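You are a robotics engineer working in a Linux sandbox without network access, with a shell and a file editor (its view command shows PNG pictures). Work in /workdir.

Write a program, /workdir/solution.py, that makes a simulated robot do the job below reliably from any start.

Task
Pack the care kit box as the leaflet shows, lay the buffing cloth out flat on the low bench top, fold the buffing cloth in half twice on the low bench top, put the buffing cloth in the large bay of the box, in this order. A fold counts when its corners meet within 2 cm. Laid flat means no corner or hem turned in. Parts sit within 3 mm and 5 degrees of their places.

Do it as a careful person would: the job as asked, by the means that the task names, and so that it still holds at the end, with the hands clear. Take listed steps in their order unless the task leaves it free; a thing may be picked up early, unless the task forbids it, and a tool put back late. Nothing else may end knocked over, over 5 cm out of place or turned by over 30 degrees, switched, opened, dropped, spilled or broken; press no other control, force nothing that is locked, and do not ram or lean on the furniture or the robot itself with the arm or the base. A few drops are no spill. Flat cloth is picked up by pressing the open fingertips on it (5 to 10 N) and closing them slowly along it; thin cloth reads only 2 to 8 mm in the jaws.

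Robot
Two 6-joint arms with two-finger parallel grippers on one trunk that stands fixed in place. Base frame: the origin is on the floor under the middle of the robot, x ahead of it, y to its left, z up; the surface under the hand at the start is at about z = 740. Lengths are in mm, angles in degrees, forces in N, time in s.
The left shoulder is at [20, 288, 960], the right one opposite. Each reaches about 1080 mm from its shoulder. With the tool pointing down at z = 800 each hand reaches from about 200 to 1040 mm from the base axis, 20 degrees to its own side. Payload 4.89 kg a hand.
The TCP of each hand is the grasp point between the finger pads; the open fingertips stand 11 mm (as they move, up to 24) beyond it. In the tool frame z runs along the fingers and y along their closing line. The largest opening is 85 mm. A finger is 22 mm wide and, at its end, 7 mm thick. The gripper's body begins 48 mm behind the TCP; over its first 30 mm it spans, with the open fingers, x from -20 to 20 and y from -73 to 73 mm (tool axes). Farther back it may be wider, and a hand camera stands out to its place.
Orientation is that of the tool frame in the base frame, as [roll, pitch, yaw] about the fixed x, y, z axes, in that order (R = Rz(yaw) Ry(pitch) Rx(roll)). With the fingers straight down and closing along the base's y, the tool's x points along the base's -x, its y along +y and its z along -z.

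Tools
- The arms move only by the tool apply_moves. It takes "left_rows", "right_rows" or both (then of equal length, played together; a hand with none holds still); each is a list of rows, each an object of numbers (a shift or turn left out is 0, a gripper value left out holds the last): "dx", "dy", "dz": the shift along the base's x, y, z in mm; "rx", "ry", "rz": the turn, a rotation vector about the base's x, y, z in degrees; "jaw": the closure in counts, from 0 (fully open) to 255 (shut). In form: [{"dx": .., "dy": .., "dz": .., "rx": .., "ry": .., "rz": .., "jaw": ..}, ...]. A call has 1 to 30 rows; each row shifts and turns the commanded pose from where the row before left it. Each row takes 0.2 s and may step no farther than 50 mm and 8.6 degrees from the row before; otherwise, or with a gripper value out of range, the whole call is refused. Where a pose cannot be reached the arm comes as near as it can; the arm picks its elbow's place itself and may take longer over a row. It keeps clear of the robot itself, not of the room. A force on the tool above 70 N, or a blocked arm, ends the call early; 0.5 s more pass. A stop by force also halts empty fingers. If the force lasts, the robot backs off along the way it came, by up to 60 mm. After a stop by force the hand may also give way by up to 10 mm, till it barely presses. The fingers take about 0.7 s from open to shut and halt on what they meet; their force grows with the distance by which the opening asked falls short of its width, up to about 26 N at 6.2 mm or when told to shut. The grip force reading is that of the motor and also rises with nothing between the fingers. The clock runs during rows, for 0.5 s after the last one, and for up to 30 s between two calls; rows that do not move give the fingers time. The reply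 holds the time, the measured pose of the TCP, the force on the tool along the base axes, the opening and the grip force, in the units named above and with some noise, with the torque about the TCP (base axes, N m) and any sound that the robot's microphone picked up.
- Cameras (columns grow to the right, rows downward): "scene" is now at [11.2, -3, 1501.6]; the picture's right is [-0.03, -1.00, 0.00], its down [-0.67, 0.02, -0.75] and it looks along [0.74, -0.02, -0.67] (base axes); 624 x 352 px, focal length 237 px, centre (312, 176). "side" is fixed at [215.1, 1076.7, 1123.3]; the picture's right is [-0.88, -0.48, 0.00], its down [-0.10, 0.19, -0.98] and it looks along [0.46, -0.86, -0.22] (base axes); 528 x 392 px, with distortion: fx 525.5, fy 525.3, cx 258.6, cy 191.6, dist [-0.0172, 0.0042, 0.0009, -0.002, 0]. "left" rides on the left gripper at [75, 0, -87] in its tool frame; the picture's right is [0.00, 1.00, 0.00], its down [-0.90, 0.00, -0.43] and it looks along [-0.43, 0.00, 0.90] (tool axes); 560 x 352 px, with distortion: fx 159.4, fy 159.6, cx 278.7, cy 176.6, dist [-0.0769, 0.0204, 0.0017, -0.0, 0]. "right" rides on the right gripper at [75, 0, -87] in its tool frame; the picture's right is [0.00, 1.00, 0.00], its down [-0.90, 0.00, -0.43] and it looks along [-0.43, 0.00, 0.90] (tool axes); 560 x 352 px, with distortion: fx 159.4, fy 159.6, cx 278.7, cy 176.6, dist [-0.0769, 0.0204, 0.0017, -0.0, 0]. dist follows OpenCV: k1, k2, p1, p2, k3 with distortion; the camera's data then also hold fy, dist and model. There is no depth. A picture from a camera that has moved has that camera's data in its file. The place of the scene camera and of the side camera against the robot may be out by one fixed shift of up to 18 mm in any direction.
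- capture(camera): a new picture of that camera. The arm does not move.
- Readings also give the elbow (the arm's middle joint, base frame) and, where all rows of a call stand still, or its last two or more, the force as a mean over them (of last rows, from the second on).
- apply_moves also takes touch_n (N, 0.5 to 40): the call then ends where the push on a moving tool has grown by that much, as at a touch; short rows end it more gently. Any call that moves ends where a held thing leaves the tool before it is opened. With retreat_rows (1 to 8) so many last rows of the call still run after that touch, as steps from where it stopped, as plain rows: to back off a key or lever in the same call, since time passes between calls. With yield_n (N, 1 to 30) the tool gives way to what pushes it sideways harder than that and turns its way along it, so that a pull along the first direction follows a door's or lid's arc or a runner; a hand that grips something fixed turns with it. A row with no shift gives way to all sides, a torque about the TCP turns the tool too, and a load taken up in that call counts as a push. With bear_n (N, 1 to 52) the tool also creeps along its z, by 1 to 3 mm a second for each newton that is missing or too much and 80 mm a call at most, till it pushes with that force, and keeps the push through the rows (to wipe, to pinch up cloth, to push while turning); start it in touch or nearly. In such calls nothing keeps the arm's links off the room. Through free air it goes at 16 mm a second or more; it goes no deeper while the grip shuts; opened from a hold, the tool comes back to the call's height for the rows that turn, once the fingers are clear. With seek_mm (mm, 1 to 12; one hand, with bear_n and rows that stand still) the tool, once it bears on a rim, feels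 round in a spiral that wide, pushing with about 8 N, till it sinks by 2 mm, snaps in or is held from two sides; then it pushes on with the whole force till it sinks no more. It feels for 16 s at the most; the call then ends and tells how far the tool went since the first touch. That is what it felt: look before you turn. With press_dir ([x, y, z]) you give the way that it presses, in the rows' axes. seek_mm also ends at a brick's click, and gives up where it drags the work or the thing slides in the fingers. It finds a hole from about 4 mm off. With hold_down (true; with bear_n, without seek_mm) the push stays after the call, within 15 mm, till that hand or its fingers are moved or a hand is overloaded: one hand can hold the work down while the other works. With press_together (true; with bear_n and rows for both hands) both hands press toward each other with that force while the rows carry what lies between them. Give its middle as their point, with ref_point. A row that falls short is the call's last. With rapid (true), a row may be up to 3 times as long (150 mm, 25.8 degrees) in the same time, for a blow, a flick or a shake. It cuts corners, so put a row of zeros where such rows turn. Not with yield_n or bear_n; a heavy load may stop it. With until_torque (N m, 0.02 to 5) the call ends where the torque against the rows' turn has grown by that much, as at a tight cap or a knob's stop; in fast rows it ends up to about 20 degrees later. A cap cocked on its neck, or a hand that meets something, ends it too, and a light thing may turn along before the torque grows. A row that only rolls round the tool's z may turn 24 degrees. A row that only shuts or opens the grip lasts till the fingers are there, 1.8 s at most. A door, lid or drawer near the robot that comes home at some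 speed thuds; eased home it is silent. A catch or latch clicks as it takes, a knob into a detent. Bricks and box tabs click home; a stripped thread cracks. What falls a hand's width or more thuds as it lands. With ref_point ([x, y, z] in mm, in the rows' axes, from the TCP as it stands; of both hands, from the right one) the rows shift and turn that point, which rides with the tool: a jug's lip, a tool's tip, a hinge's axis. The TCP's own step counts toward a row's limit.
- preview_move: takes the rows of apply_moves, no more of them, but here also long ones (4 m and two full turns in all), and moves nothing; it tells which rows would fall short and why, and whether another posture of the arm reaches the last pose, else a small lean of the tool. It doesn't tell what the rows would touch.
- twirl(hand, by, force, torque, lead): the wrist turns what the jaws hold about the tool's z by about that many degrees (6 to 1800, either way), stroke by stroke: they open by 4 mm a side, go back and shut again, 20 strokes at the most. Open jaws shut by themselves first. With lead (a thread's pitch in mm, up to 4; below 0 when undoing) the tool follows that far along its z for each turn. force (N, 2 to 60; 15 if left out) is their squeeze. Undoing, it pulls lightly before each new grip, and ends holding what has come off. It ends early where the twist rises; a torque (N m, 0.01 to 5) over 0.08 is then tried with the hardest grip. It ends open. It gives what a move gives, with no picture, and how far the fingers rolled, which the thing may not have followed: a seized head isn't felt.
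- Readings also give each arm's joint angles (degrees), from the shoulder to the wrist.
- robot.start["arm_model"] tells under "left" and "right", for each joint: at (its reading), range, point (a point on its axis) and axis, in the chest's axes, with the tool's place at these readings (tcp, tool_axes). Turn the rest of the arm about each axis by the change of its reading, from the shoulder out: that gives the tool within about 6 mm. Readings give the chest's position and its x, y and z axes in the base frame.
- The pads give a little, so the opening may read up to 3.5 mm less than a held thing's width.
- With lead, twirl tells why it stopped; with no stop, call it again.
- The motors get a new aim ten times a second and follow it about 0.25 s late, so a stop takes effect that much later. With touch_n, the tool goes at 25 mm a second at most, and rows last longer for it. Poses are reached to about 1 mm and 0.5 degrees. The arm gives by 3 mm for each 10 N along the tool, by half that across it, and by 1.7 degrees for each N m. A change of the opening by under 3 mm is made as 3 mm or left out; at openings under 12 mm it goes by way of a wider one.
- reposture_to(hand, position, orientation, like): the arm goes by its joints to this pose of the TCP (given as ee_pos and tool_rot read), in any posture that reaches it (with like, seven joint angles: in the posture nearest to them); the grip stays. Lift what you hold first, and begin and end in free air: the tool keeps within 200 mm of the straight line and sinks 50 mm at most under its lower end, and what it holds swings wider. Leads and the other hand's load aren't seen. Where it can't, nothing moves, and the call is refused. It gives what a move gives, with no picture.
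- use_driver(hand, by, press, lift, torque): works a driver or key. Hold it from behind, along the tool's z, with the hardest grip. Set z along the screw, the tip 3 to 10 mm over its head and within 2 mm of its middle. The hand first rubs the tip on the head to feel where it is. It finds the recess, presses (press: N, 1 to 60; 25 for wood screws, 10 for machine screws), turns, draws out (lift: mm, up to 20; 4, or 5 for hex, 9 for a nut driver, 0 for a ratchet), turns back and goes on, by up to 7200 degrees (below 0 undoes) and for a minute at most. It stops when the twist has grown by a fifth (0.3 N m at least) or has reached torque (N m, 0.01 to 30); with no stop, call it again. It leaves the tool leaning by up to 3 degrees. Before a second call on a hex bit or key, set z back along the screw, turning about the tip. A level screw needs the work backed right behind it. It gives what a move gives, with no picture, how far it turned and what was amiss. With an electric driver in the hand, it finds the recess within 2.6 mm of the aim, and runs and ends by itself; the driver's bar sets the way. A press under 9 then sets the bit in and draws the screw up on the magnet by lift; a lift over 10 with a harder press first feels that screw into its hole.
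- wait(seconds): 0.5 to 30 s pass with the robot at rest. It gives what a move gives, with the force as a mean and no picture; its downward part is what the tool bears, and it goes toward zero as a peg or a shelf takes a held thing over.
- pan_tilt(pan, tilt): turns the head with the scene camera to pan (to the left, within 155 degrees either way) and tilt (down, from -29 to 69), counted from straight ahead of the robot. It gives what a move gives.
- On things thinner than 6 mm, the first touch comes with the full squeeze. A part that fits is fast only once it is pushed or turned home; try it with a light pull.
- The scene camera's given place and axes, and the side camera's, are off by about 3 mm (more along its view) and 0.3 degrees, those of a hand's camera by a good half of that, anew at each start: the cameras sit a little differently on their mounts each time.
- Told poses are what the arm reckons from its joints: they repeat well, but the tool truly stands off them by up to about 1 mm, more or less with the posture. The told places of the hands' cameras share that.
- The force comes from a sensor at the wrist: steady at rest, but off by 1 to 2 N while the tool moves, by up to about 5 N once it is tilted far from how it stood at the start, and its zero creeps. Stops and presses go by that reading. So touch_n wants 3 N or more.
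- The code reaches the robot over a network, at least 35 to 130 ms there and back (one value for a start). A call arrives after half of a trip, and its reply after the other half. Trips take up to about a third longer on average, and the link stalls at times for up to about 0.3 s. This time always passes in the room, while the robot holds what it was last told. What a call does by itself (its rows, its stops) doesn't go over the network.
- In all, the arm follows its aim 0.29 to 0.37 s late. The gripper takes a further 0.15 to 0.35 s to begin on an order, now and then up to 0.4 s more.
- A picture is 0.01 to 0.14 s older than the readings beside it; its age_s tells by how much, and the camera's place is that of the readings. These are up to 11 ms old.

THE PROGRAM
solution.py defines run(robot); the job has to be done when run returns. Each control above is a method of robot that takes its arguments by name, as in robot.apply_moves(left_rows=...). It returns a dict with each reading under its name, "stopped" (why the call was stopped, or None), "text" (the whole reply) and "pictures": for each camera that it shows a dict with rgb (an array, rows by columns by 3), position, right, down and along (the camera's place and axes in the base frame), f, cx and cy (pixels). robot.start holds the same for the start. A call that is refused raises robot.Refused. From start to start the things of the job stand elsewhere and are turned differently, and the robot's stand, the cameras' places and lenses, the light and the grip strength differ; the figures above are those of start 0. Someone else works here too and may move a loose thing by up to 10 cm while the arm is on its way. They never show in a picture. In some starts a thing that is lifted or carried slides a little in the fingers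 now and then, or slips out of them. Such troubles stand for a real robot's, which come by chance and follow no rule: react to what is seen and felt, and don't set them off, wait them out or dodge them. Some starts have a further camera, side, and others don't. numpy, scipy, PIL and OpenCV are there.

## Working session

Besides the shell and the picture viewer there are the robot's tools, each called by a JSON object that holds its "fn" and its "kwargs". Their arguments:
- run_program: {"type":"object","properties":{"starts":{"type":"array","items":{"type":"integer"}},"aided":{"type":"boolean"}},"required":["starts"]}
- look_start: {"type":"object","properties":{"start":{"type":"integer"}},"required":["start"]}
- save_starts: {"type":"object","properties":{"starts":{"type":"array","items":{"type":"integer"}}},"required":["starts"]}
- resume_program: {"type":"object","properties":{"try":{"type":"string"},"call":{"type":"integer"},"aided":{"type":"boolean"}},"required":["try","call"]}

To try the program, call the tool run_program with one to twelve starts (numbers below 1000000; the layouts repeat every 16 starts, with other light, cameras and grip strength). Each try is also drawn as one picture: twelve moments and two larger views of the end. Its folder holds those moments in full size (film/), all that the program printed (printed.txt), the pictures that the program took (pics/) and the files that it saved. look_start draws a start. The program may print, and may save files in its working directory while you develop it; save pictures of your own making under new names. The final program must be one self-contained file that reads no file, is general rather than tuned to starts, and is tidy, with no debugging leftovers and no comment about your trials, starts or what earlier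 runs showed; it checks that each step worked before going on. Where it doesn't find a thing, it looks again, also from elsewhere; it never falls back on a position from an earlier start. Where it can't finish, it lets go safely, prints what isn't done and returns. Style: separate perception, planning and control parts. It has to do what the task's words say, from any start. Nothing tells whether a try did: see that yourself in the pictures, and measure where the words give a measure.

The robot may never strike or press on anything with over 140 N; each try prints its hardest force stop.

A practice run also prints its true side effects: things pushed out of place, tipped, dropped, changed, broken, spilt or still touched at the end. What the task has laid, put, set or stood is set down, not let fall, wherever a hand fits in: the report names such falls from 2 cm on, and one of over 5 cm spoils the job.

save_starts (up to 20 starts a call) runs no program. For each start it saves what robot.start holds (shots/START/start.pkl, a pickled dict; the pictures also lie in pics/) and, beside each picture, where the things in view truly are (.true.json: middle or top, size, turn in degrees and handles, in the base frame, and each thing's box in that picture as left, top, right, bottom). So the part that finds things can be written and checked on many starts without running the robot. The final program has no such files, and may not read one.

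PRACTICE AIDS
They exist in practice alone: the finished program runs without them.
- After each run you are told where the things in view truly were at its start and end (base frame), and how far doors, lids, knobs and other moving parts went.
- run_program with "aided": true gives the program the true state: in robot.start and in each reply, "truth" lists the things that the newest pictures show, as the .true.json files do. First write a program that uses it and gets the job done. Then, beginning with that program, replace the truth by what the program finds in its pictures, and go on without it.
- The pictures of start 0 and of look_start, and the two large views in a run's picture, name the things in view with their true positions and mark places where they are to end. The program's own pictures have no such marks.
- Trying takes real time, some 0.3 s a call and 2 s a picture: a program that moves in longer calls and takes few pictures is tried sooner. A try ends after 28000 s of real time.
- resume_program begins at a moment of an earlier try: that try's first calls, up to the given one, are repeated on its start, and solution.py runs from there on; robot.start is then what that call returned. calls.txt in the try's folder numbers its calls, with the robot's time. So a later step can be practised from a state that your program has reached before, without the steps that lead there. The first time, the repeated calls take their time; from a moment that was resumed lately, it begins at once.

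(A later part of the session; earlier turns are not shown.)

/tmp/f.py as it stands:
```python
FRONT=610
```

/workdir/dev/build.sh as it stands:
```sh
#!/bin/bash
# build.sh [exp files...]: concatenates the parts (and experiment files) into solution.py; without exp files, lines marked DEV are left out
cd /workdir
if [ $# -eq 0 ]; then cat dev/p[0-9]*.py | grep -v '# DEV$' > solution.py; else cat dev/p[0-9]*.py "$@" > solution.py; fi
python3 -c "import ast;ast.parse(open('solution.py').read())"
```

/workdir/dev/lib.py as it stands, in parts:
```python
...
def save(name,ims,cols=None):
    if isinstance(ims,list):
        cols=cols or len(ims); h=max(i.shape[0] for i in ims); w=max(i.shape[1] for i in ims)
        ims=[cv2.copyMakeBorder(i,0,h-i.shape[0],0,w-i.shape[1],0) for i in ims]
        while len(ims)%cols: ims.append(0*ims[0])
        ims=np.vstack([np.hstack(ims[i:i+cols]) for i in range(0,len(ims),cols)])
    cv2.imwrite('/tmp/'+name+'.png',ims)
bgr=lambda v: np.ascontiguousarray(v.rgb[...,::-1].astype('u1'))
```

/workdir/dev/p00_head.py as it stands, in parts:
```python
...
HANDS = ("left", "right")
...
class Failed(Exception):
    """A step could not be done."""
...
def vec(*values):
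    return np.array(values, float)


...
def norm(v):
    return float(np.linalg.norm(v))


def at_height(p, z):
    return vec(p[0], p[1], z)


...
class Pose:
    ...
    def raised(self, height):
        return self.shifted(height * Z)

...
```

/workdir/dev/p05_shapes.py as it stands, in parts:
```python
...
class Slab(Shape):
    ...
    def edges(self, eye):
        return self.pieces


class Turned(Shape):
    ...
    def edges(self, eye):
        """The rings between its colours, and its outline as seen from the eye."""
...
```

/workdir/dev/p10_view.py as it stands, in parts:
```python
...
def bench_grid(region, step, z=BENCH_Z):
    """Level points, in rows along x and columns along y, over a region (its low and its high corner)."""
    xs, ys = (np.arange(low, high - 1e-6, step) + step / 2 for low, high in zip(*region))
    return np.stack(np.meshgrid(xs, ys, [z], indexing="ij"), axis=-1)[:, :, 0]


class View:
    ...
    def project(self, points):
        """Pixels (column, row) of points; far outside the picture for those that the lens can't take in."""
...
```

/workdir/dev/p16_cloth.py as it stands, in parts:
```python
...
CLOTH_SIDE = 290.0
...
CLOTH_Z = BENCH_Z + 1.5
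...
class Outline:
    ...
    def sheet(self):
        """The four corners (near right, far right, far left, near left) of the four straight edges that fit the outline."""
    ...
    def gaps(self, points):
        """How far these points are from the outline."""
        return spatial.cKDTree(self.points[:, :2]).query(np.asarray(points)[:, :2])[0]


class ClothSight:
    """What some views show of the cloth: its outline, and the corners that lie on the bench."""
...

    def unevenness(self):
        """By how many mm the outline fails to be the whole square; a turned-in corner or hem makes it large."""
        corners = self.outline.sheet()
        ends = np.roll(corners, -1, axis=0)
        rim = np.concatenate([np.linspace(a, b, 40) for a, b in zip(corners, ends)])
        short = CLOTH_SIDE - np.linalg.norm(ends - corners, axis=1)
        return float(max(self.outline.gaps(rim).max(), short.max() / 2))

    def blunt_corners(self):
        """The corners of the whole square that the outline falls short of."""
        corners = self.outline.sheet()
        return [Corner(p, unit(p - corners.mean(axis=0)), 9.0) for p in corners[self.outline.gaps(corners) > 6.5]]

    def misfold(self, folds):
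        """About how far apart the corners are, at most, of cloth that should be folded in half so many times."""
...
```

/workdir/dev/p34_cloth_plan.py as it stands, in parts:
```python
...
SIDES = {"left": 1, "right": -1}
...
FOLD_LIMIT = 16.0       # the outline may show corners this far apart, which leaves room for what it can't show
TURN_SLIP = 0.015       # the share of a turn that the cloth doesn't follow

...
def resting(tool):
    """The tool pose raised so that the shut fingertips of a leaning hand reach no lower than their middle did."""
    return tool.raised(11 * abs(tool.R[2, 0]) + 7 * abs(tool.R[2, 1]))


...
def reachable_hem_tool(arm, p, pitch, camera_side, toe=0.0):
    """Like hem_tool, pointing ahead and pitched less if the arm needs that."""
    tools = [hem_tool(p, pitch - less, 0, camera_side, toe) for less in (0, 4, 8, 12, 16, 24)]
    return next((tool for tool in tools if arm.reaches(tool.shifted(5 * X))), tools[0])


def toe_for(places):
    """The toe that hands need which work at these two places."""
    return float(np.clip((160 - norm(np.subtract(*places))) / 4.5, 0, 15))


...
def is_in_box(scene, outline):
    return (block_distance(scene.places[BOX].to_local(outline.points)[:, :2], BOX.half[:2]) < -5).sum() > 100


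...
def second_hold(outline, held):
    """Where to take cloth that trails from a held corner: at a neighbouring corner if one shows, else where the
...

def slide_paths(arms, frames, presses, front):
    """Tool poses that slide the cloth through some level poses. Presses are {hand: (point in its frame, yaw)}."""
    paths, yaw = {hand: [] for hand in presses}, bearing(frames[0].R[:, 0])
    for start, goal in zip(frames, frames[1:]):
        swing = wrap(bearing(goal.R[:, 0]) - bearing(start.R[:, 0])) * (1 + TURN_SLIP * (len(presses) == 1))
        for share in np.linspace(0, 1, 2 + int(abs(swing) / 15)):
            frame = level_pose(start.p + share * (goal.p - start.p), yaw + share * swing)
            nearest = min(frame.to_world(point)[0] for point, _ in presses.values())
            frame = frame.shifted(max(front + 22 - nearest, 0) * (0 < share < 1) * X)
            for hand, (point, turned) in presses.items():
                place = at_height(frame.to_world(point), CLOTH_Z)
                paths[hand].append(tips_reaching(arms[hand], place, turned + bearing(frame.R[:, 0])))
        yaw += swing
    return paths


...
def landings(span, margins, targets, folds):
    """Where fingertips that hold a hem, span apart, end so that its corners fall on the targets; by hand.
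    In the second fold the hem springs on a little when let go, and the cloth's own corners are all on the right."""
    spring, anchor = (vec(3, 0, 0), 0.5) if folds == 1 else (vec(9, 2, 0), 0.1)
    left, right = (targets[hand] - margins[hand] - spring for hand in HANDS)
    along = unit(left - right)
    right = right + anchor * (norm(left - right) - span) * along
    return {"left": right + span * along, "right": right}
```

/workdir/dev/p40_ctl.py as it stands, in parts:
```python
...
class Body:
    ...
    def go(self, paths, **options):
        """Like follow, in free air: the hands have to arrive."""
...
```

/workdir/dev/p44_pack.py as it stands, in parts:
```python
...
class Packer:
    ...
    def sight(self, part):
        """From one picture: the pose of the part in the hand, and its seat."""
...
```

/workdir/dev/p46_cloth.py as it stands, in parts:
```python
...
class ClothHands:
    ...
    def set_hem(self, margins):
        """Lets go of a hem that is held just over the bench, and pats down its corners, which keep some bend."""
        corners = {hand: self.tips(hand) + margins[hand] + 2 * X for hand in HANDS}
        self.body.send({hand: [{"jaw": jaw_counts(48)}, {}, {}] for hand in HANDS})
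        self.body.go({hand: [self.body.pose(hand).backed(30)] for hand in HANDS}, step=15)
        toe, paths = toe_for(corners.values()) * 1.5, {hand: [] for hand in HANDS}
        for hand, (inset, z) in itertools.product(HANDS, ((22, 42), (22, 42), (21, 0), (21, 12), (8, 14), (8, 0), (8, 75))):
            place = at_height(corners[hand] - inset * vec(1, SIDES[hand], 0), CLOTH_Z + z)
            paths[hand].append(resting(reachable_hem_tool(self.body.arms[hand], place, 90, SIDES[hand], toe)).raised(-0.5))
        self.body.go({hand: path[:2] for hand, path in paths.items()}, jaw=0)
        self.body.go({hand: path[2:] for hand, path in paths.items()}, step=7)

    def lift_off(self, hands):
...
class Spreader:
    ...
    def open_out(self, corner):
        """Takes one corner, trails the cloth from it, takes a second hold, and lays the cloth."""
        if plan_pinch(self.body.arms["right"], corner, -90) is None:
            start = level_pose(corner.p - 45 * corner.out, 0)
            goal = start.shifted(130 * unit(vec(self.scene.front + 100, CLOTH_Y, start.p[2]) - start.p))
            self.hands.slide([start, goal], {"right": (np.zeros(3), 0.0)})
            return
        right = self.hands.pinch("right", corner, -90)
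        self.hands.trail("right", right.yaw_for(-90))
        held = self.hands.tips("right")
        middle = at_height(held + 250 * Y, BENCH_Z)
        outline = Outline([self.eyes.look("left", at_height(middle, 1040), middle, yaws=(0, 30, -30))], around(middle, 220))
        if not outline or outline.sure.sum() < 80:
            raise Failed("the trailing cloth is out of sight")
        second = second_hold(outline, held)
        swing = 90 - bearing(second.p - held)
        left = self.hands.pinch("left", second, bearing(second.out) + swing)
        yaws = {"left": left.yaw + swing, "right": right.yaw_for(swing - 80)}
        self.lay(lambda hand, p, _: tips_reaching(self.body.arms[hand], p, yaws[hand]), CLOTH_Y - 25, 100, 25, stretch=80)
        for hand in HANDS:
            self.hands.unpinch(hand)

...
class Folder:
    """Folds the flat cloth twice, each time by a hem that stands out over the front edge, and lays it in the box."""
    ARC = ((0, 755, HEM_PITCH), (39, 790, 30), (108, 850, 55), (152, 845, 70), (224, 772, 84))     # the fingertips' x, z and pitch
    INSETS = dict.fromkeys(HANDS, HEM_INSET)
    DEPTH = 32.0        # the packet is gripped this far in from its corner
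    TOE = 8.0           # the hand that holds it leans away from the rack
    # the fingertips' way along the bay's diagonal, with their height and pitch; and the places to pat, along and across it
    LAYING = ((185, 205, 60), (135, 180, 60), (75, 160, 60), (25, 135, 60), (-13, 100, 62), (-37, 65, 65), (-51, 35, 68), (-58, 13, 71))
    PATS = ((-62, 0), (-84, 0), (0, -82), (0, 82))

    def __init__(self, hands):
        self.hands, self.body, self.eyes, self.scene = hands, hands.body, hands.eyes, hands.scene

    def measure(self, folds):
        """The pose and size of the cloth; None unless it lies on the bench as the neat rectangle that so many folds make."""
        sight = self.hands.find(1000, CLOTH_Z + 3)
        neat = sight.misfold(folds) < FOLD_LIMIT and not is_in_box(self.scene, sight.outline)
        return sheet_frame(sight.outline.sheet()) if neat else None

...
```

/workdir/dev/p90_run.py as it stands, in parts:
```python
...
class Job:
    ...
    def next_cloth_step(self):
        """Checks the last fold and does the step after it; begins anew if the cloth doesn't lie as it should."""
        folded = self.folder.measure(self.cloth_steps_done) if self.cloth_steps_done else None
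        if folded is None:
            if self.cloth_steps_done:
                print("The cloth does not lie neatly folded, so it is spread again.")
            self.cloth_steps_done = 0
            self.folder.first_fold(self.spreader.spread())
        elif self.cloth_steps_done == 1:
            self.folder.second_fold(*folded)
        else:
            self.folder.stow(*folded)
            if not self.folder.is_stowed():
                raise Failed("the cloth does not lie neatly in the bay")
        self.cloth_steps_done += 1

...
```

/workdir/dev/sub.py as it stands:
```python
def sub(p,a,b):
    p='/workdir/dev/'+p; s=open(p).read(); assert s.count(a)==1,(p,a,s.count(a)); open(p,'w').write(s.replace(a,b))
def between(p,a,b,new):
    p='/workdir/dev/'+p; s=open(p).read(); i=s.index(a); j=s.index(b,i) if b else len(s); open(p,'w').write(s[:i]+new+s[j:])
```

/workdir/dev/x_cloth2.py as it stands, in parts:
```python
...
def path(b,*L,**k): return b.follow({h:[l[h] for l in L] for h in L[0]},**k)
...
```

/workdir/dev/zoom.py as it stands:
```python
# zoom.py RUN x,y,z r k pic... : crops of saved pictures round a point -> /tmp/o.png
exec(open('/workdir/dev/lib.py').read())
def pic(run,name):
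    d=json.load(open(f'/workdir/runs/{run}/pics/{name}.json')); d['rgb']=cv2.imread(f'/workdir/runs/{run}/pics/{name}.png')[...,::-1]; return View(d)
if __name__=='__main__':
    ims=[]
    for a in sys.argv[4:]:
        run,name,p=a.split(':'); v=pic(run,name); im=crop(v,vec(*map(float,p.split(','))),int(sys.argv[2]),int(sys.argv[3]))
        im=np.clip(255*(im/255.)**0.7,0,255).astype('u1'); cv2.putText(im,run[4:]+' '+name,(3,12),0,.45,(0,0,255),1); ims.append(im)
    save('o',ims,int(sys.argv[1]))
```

View /tmp/o.png

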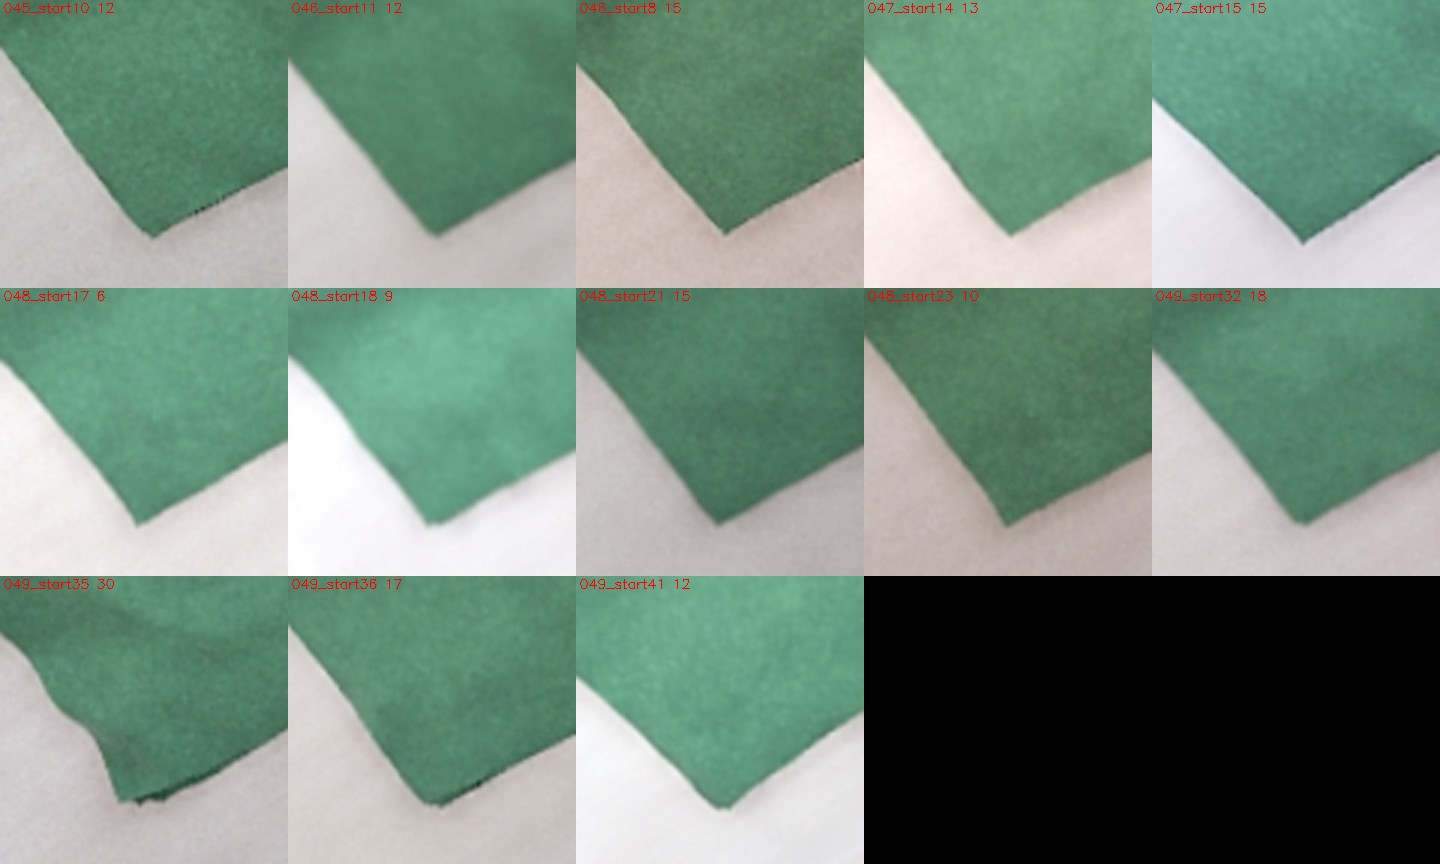

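```bash
cd /workdir; R=049_start35; python3 dev/zoom.py 4 62 3 $R:490_right:760,-55,742 $R:492_right:760,-55,742 $R:500_left:620,60,742 $R:501_right:620,-170,742 $R:507_left:880,80,742 $R:508_right:880,-190,742 $R:516_right:840,-55,745 $R:518_right:840,-55,745 $R:525_right:620,-55,745 $R:531_left:880,10,745 $R:532_right:880,-120,745 $R:540_right:820,-55,745; cat > dev/t_f1.py <<'EOF'
import sys; sys.argv=['x']
exec(open('/workdir/dev/zoom.py').read().split("if __name__")[0])
G={'045_start10':12,'046_start11':12,'046_start8':15,'047_start14':13,'047_start15':15,'048_start17':6,'048_start18':9,'048_start21':15,'048_start23':10,'049_start32':18,'049_start35':30,'049_start36':17,'049_start41':12}
for run,g in G.items():
    names=sorted((f[:-4] for f in os.listdir(f'/workdir/runs/{run}/pics') if f.endswith('right.png')),key=lambda n:int(n.split('_')[0]))
    out=run+' true %d'%g
    for tag,sl,z,k in (('flat',slice(-11,-9),741.5,0),('F1',slice(-7,-5),744.5,1)):
        V=[pic(run,n) for n in names[sl]]
        if len(V)<2: continue
        s=ClothSight(V,((560,-280),(1050,170)),z); c=s.outline.sheet(); ends=np.roll(c,-1,0)
        out+=' | %s %s %.1f dents %s'%(tag,names[sl][0][:3],s.misfold(k) if k else s.unevenness(),np.round([s.outline.gaps(np.linspace(a,b,40)).max() for a,b in zip(c,ends)],1))
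    print(out)
EOF
python3 dev/t_f1.py
```

```text
045_start10 true 12 | flat 147 10.3 dents [ 4.6 10.3  4.9  4.9] | F1 180 10.1 dents [3.7 3.7 6.  3.4]
046_start11 true 12 | flat 419 3.6 dents [3.6 3.1 3.1 3.6] | F1 448 4.0 dents [3.9 2.5 4.7 4.7]
046_start8 true 15 | flat 458 4.7 dents [3.3 3.3 4.7 4.7] | F1 487 6.0 dents [2.4 2.1 3.5 3.5]
047_start14 true 13 | flat 441 6.7 dents [6.7 4.1 4.1 6.7] | F1 472 6.8 dents [4.  3.1 4.6 4.6]
047_start15 true 15 | flat 391 4.9 dents [4.6 4.6 3.2 3.2] | F1 421 9.0 dents [5.9 1.7 2.7 2.1]
048_start17 true 6 | flat 444 4.7 dents [2.5 3.4 4.7 4.7] | F1 473 3.8 dents [4.3 2.4 4.1 4.3]
048_start18 true 9 | flat 435 5.5 dents [3.5 2.2 5.5 5.5] | F1 464 5.6 dents [4.  2.7 4.3 4.3]
048_start21 true 15 | flat 557 5.0 dents [4.1 2.4 2.2 4.1] | F1 586 9.2 dents [5.9 2.6 5.5 4.7]
048_start23 true 10 | flat 518 5.8 dents [2.3 5.8 5.8 4.4] | F1 547 5.7 dents [3.4 6.8 6.8 3.4]
049_start32 true 18 | flat 539 4.6 dents [3.4 4.6 2.8 3.4] | F1 565 6.5 dents [4.1 4.3 4.2 4.1]
049_start35 true 30 | flat 490 8.0 dents [7.2 7.2 8.  8. ] | F1 516 6.4 dents [3.8 2.7 2.7 3.8]
049_start36 true 17 | flat 583 7.9 dents [3.2 7.9 7.9 3.7] | F1 609 8.0 dents [2.8 5.3 4.3 2.4]
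049_start41 true 12 | flat 754 3.5 dents [3.5 3.2 2.7 2.8] | F1 779 4.8 dents [2.8 1.6 4.6 4.6]
```

View /tmp/o.png

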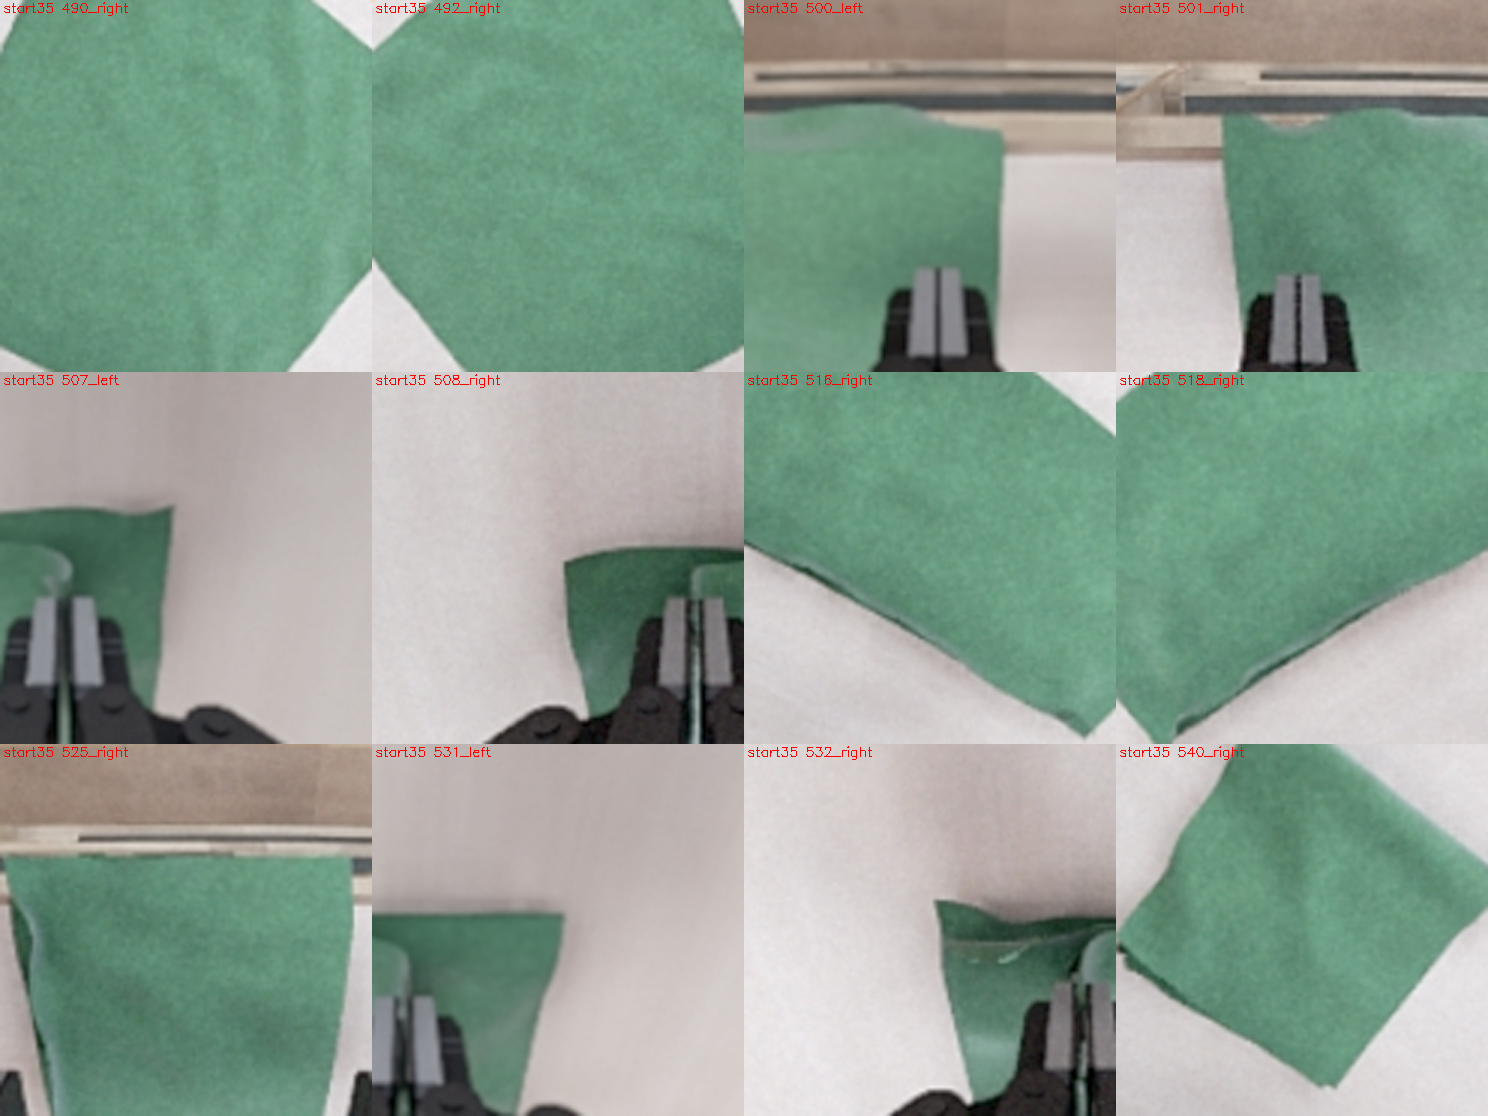

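```bash
cd /workdir; cat > dev/ushow.py <<'EOF'
# ushow.py RUN from to cols: top views of the saved pictures of a run without logs -> /tmp/o.png
import sys; A=sys.argv[1:]
exec(open('/workdir/dev/zoom.py').read().split("if __name__")[0])
run=A[0]; ims=[]
calls=[l.split() for l in open(f'/workdir/runs/{run}/calls.txt')]; caps=[c for c in calls if c[-1]=='capture']
names=sorted((f[:-4] for f in os.listdir(f'/workdir/runs/{run}/pics') if f.endswith('.png') and not f.startswith('000')),key=lambda n:int(n.split('_')[0]))
last=-9
for n,c in zip(names,caps):
    t=float(c[1])
    if not float(A[1])<=t<=float(A[2]): continue
    v=pic(run,n)
    if len(A)>4 and (v.camera.p[2]<990 or t-last<6): continue
    last=t
    g=bench_grid(((540,-380),(1080,420)),2.6)[::-1,::-1]; px=v.project(g)
    im=cv2.remap(bgr(v),px.astype('f4'),None,cv2.INTER_LINEAR); cv2.putText(im,'%s c%s t%.0f z%.0f'%(n,c[0],t,v.camera.p[2]),(3,12),0,.42,(0,0,255),1); ims.append(im)
save('o',ims,int(A[3])); print(len(names),len(caps),len(ims))
EOF
python3 dev/ushow.py 049_start32 480 1030 5
```

```text
130 130 35
```

View /tmp/o.png

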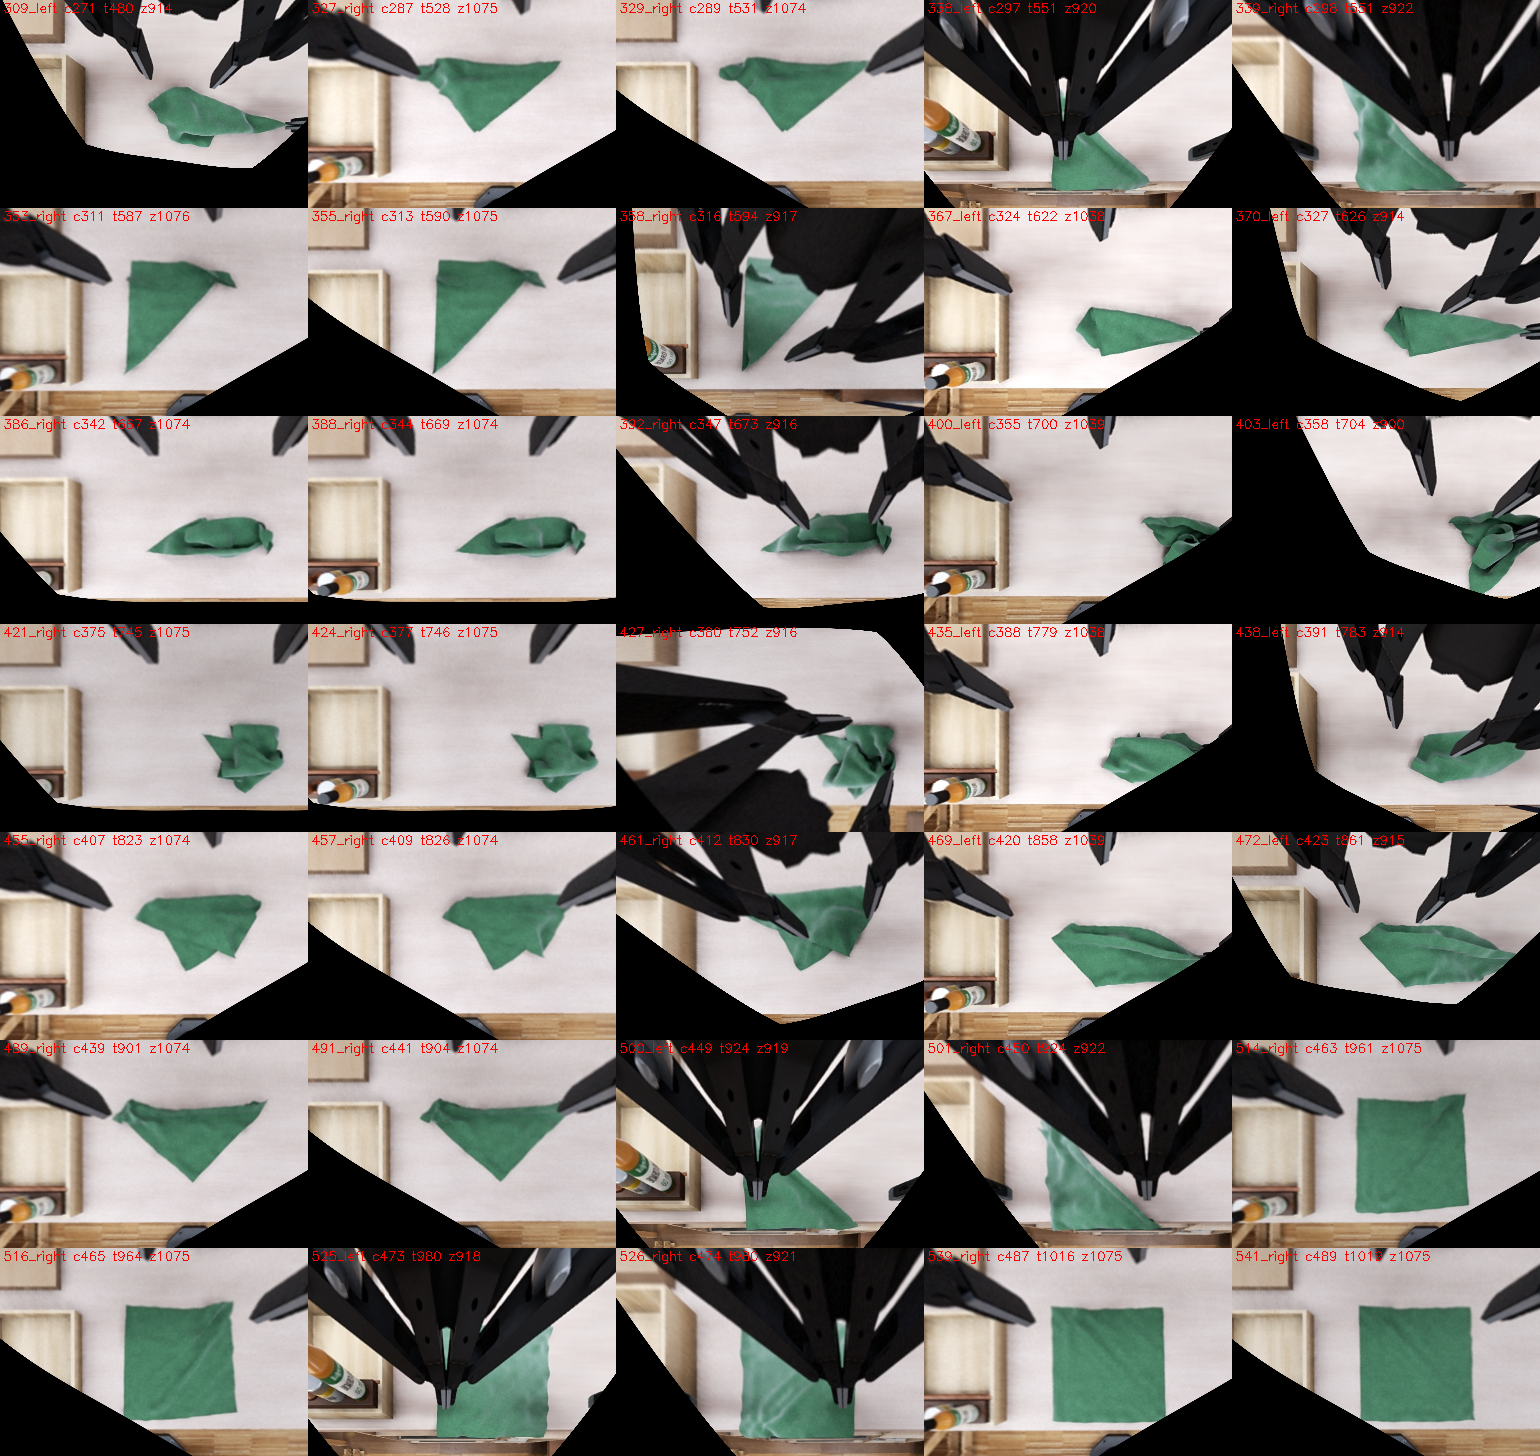

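```bash
cd /workdir; cat > /tmp/ed.py <<'EOF'
from sub import *
between('p46_cloth.py','        toe, paths = toe_for(corners.values()) * 1.5','        self.body.go({hand: path[:2] for hand','''        toe, paths = toe_for(corners.values()) * 1.5, {hand: [] for hand in HANDS}
        for hand, (back, inset, z) in itertools.product(HANDS, corner_pats(norm(corners["left"] - corners["right"]))):
            place = at_height(corners[hand] - vec(back, SIDES[hand] * inset, 0), CLOTH_Z + z)
            paths[hand].append(resting(reachable_hem_tool(self.body.arms[hand], place, 90, SIDES[hand], toe)).raised(-0.5))
''')
sub('p46_cloth.py','''        self.body.go({hand: path[:2] for hand, path in paths.items()}, jaw=0)
        self.body.go({hand: path[2:] for hand, path in paths.items()}, step=7)
''','''        self.body.go({hand: [path[0], path[0]] for hand, path in paths.items()}, jaw=0)
        self.body.go({hand: path[1:] for hand, path in paths.items()}, step=7)
''')
sub('p34_cloth_plan.py','''def slide_paths(''','''def corner_pats(length):
    """The fingertips' way to pat down a corner of a hem so long, and the edges beside it: (back from the hem, in from its end, up)."""
    places = [(40, 11)] + [(9, 40)] * (length > 230)
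    beside = [(*place, z) for place in places for z in (18, 0, 18)]
    return [(22, 22, 42), (21, 21, 0), (21, 21, 18), *beside, (8, 8, 18), (8, 8, 0), (8, 8, 75)]


def slide_paths(''')
sub('p34_cloth_plan.py','(vec(9, 2, 0), 0.1)','(vec(6, 2, 0), 0.1)')
sub('p34_cloth_plan.py','''    In the second fold the hem springs on a little when let go, and the cloth's own corners are all on the right."""''',
'''    The hem springs on a little when let go. In the second fold the cloth's own corners are all on the right."""''')
sub('p34_cloth_plan.py','''TURN_SLIP =''','''DENT_LIMIT = 5.5        # a packet with a deeper dent in its outline has a wave in a hem, which props its layers apart
TURN_SLIP =''')
between('p16_cloth.py','    def unevenness(self):','    def blunt_corners(self):','''    def dent(self):
        """By how many mm the outline strays from its four straight edges."""
        corners = self.outline.sheet()
        return float(max(self.outline.gaps(np.linspace(a, b, 40)).max() for a, b in zip(corners, np.roll(corners, -1, axis=0))))

    def unevenness(self):
        """By how many mm the outline fails to be the whole square; a turned-in corner or hem makes it large."""
        corners = self.outline.sheet()
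        short = CLOTH_SIDE - np.linalg.norm(np.roll(corners, -1, axis=0) - corners, axis=1)
        return max(self.dent(), float(short.max()) / 2)

''')
sub('p46_cloth.py','''    def measure(self, folds):
''','''    def measure(self, folds, fussy):
''')
sub('p46_cloth.py','''        neat = sight.misfold(folds) < FOLD_LIMIT and not is_in_box(self.scene, sight.outline)
''','''        wavy = fussy and folds == 2 and sight.dent() > DENT_LIMIT
        neat = sight.misfold(folds) < FOLD_LIMIT and not wavy and not is_in_box(self.scene, sight.outline)
''')
sub('p90_run.py','''        folded = self.folder.measure(self.cloth_steps_done) if self.cloth_steps_done else None
''','''        fussy = self.body.reading["time_s"] < self.PATIENCE * 0.6
        folded = self.folder.measure(self.cloth_steps_done, fussy) if self.cloth_steps_done else None
''')
sub('p46_cloth.py','''    PATS = ((-62, 0), (-84, 0), (0, -82), (0, 82))
''','''    PATS = ((-62, 0), (-46, -38), (-64, -20), (-46, 38), (-64, 20), (-84, 0), (0, -82), (0, 82))
''')
sub('p46_cloth.py','''        second = second_hold(outline, held)
''','''        second = second_hold(outline, held)
        if norm((second.p - held)[:2]) < 170:
            raise Failed("the cloth has bunched up at the hand")
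''')
EOF
cd dev; python3 - < /tmp/ed.py; cd ..; dev/build.sh /tmp/f.py dev/m1.py; timeout 500 python3 dev/mock.py 0 2>&1 | sed -n '/^short /,$p'; grep -h "^pinch right\|^pinch left" runs/04[78]*/log.txt | cut -c1-40 | head -30; sed -n '/def set_hem/,/def lift_off/p' dev/p46_cloth.py
```

```text
short 136
NEAR call 144 hands -0 bottle 145 cork 191 [623.  16. 830.] [ 623. -126.  830.]
shorter 154
NEAR call 162 hands -0 bottle 145 cork 191 [623.  16. 830.] [ 623. -126.  830.]
fold 172
UNREACHABLE call 173 left [910.  33. 900.] [ 0.14  0.   -0.99]
f2 189
stow 206
NEAR call 225 hands 621 bottle 70 cork 15 [747. 321. 804.] [ 470. -540.  980.]
NEAR call 227 hands 619 bottle 66 cork 11 [745. 318. 804.] [ 470. -540.  980.]
stow 228
NEAR call 247 hands 621 bottle 70 cork 15 [747. 321. 804.] [ 470. -540.  980.]
NEAR call 249 hands 619 bottle 66 cork 11 [745. 318. 804.] [ 470. -540.  980.]
smooth 45 250
smooth 135 255
smooth 225 260
smooth 315 266
fetch 271
drop 284
drop 293
mock ok: calls 301 time 800
pinch right [747 -126] 120 f0.7 yaw -60 
pinch left [801 -82] 12 f9.0 yaw -10 lea
pinch right [917 39] 59 f9.0 yaw -121 le
pinch left [785 -29] 29 f9.0 yaw -16 lea
pinch right [736 -88] 180 f9.0 yaw -0 le
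pinch left [814 -30] 32 f9.0 yaw -13 lea
pinch right [1027 -61] 70 f0.3 yaw -132 
pinch left [870 11] 31 f9.0 yaw -14 lean
pinch right [923 -153] 74 f0.3 yaw -106 
pinch left [823 -49] 24 f0.3 yaw -21 lea
pinch right [927 -186] -49 f9.0 yaw 131 
pinch left [843 26] 6 f9.0 yaw -16 lean 
pinch right [665 -164] 152 f9.0 yaw -28 
pinch left [795 -59] -23 f9.0 yaw -23 le
pinch right [938 28] 38 f1.5 yaw -142 le
pinch right [889 -143] 85 f0.4 yaw -95 l
pinch left [692 -25] 136 f0.7 yaw -44 le
pinch right [912 -168] -48 f9.0 yaw 132 
pinch left [839 -48] -16 f9.0 yaw -16 le
pinch right [923 -153] 74 f0.4 yaw -106 
pinch left [776 3] 35 f9.0 yaw -10 lean 
pinch right [923 -98] 78 f0.2 yaw -102 l
pinch left [829 -89] -8 f0.5 yaw -30 lea
pinch right [896 -111] 88 f0.6 yaw -92 l
pinch left [800 49] -7 f9.0 yaw -7 lean 
pinch right [946 -166] -43 f0.5 yaw 137 
pinch left [796 -93] -40 f9.0 yaw -40 le
pinch right [889 -142] 85 f0.4 yaw -95 l
pinch left [774 -49] -29 f9.0 yaw -29 le
    def set_hem(self, margins):
        """Lets go of a hem that is held just over the bench, and pats down its corners, which keep some bend."""
        corners = {hand: self.tips(hand) + margins[hand] + 2 * X for hand in HANDS}
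        self.body.send({hand: [{"jaw": jaw_counts(48)}, {}, {}] for hand in HANDS})
        self.body.go({hand: [self.body.pose(hand).backed(30)] for hand in HANDS}, step=15)
        toe, paths = toe_for(corners.values()) * 1.5, {hand: [] for hand in HANDS}
        for hand, (back, inset, z) in itertools.product(HANDS, corner_pats(norm(corners["left"] - corners["right"]))):
            place = at_height(corners[hand] - vec(back, SIDES[hand] * inset, 0), CLOTH_Z + z)
            paths[hand].append(resting(reachable_hem_tool(self.body.arms[hand], place, 90, SIDES[hand], toe)).raised(-0.5))
        self.body.go({hand: [path[0], path[0]] for hand, path in paths.items()}, jaw=0)
        self.body.go({hand: path[1:] for hand, path in paths.items()}, step=7)

    def lift_off(self, hands):
```

```bash
cd /workdir; cat > /tmp/ed.py <<'EOF'
from sub import *
sub('p46_cloth.py','{hand: [path[0], path[0]] for hand, path in paths.items()}','{hand: path[:1] for hand, path in paths.items()}')
sub('p34_cloth_plan.py','''    """The fingertips' way to pat down a corner of a hem so long, and the edges beside it: (back from the hem, in from its end, up)."""''','''    """The fingertips' way to pat down a hem's corner and the edges beside it: back from the hem, in from its end, and up."""''')
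EOF
cd dev; python3 - < /tmp/ed.py; cd ..; dev/build.sh /tmp/f.py dev/m1.py; timeout 500 python3 dev/mock.py 0 2>&1 | tail -1; dev/build.sh; awk 'length>136' solution.py; python3 dev/t_f2.py | head -3; python3 - <<'EOF'
import sys; sys.argv=['x']
exec(open('/workdir/dev/zoom.py').read().split("if __name__")[0])
for run,names,z in (('049_start35',('540_right','542_right'),744.5),('049_start35',('490_right','492_right'),741.5),('049_start41',('468_right','470_right'),744.5)):
    s=ClothSight([pic(run,n) for n in names],((540,-480),(1110,480)),z); print(s.dent(),s.unevenness(),s.misfold(2))
EOF
```

```text
mock ok: calls 301 time 798
045_start10 true 12 misfold 5.3 rimgap 3.0 near 2.8 [141. 148. 147. 148.]
046_start11 true 12 misfold 3.2 rimgap 2.8 near 2.2 [142. 143. 142. 147.]
046_start8 true 15 misfold 5.9 rimgap 2.6 near 2.6 [144. 147. 148. 148.]
7.143036077375755 74.67117009520996 7.878033962512234
8.014663291615804 8.014663291615804 291.43772252898066
4.114054832138872 73.58875117421287 9.709748556718637
```

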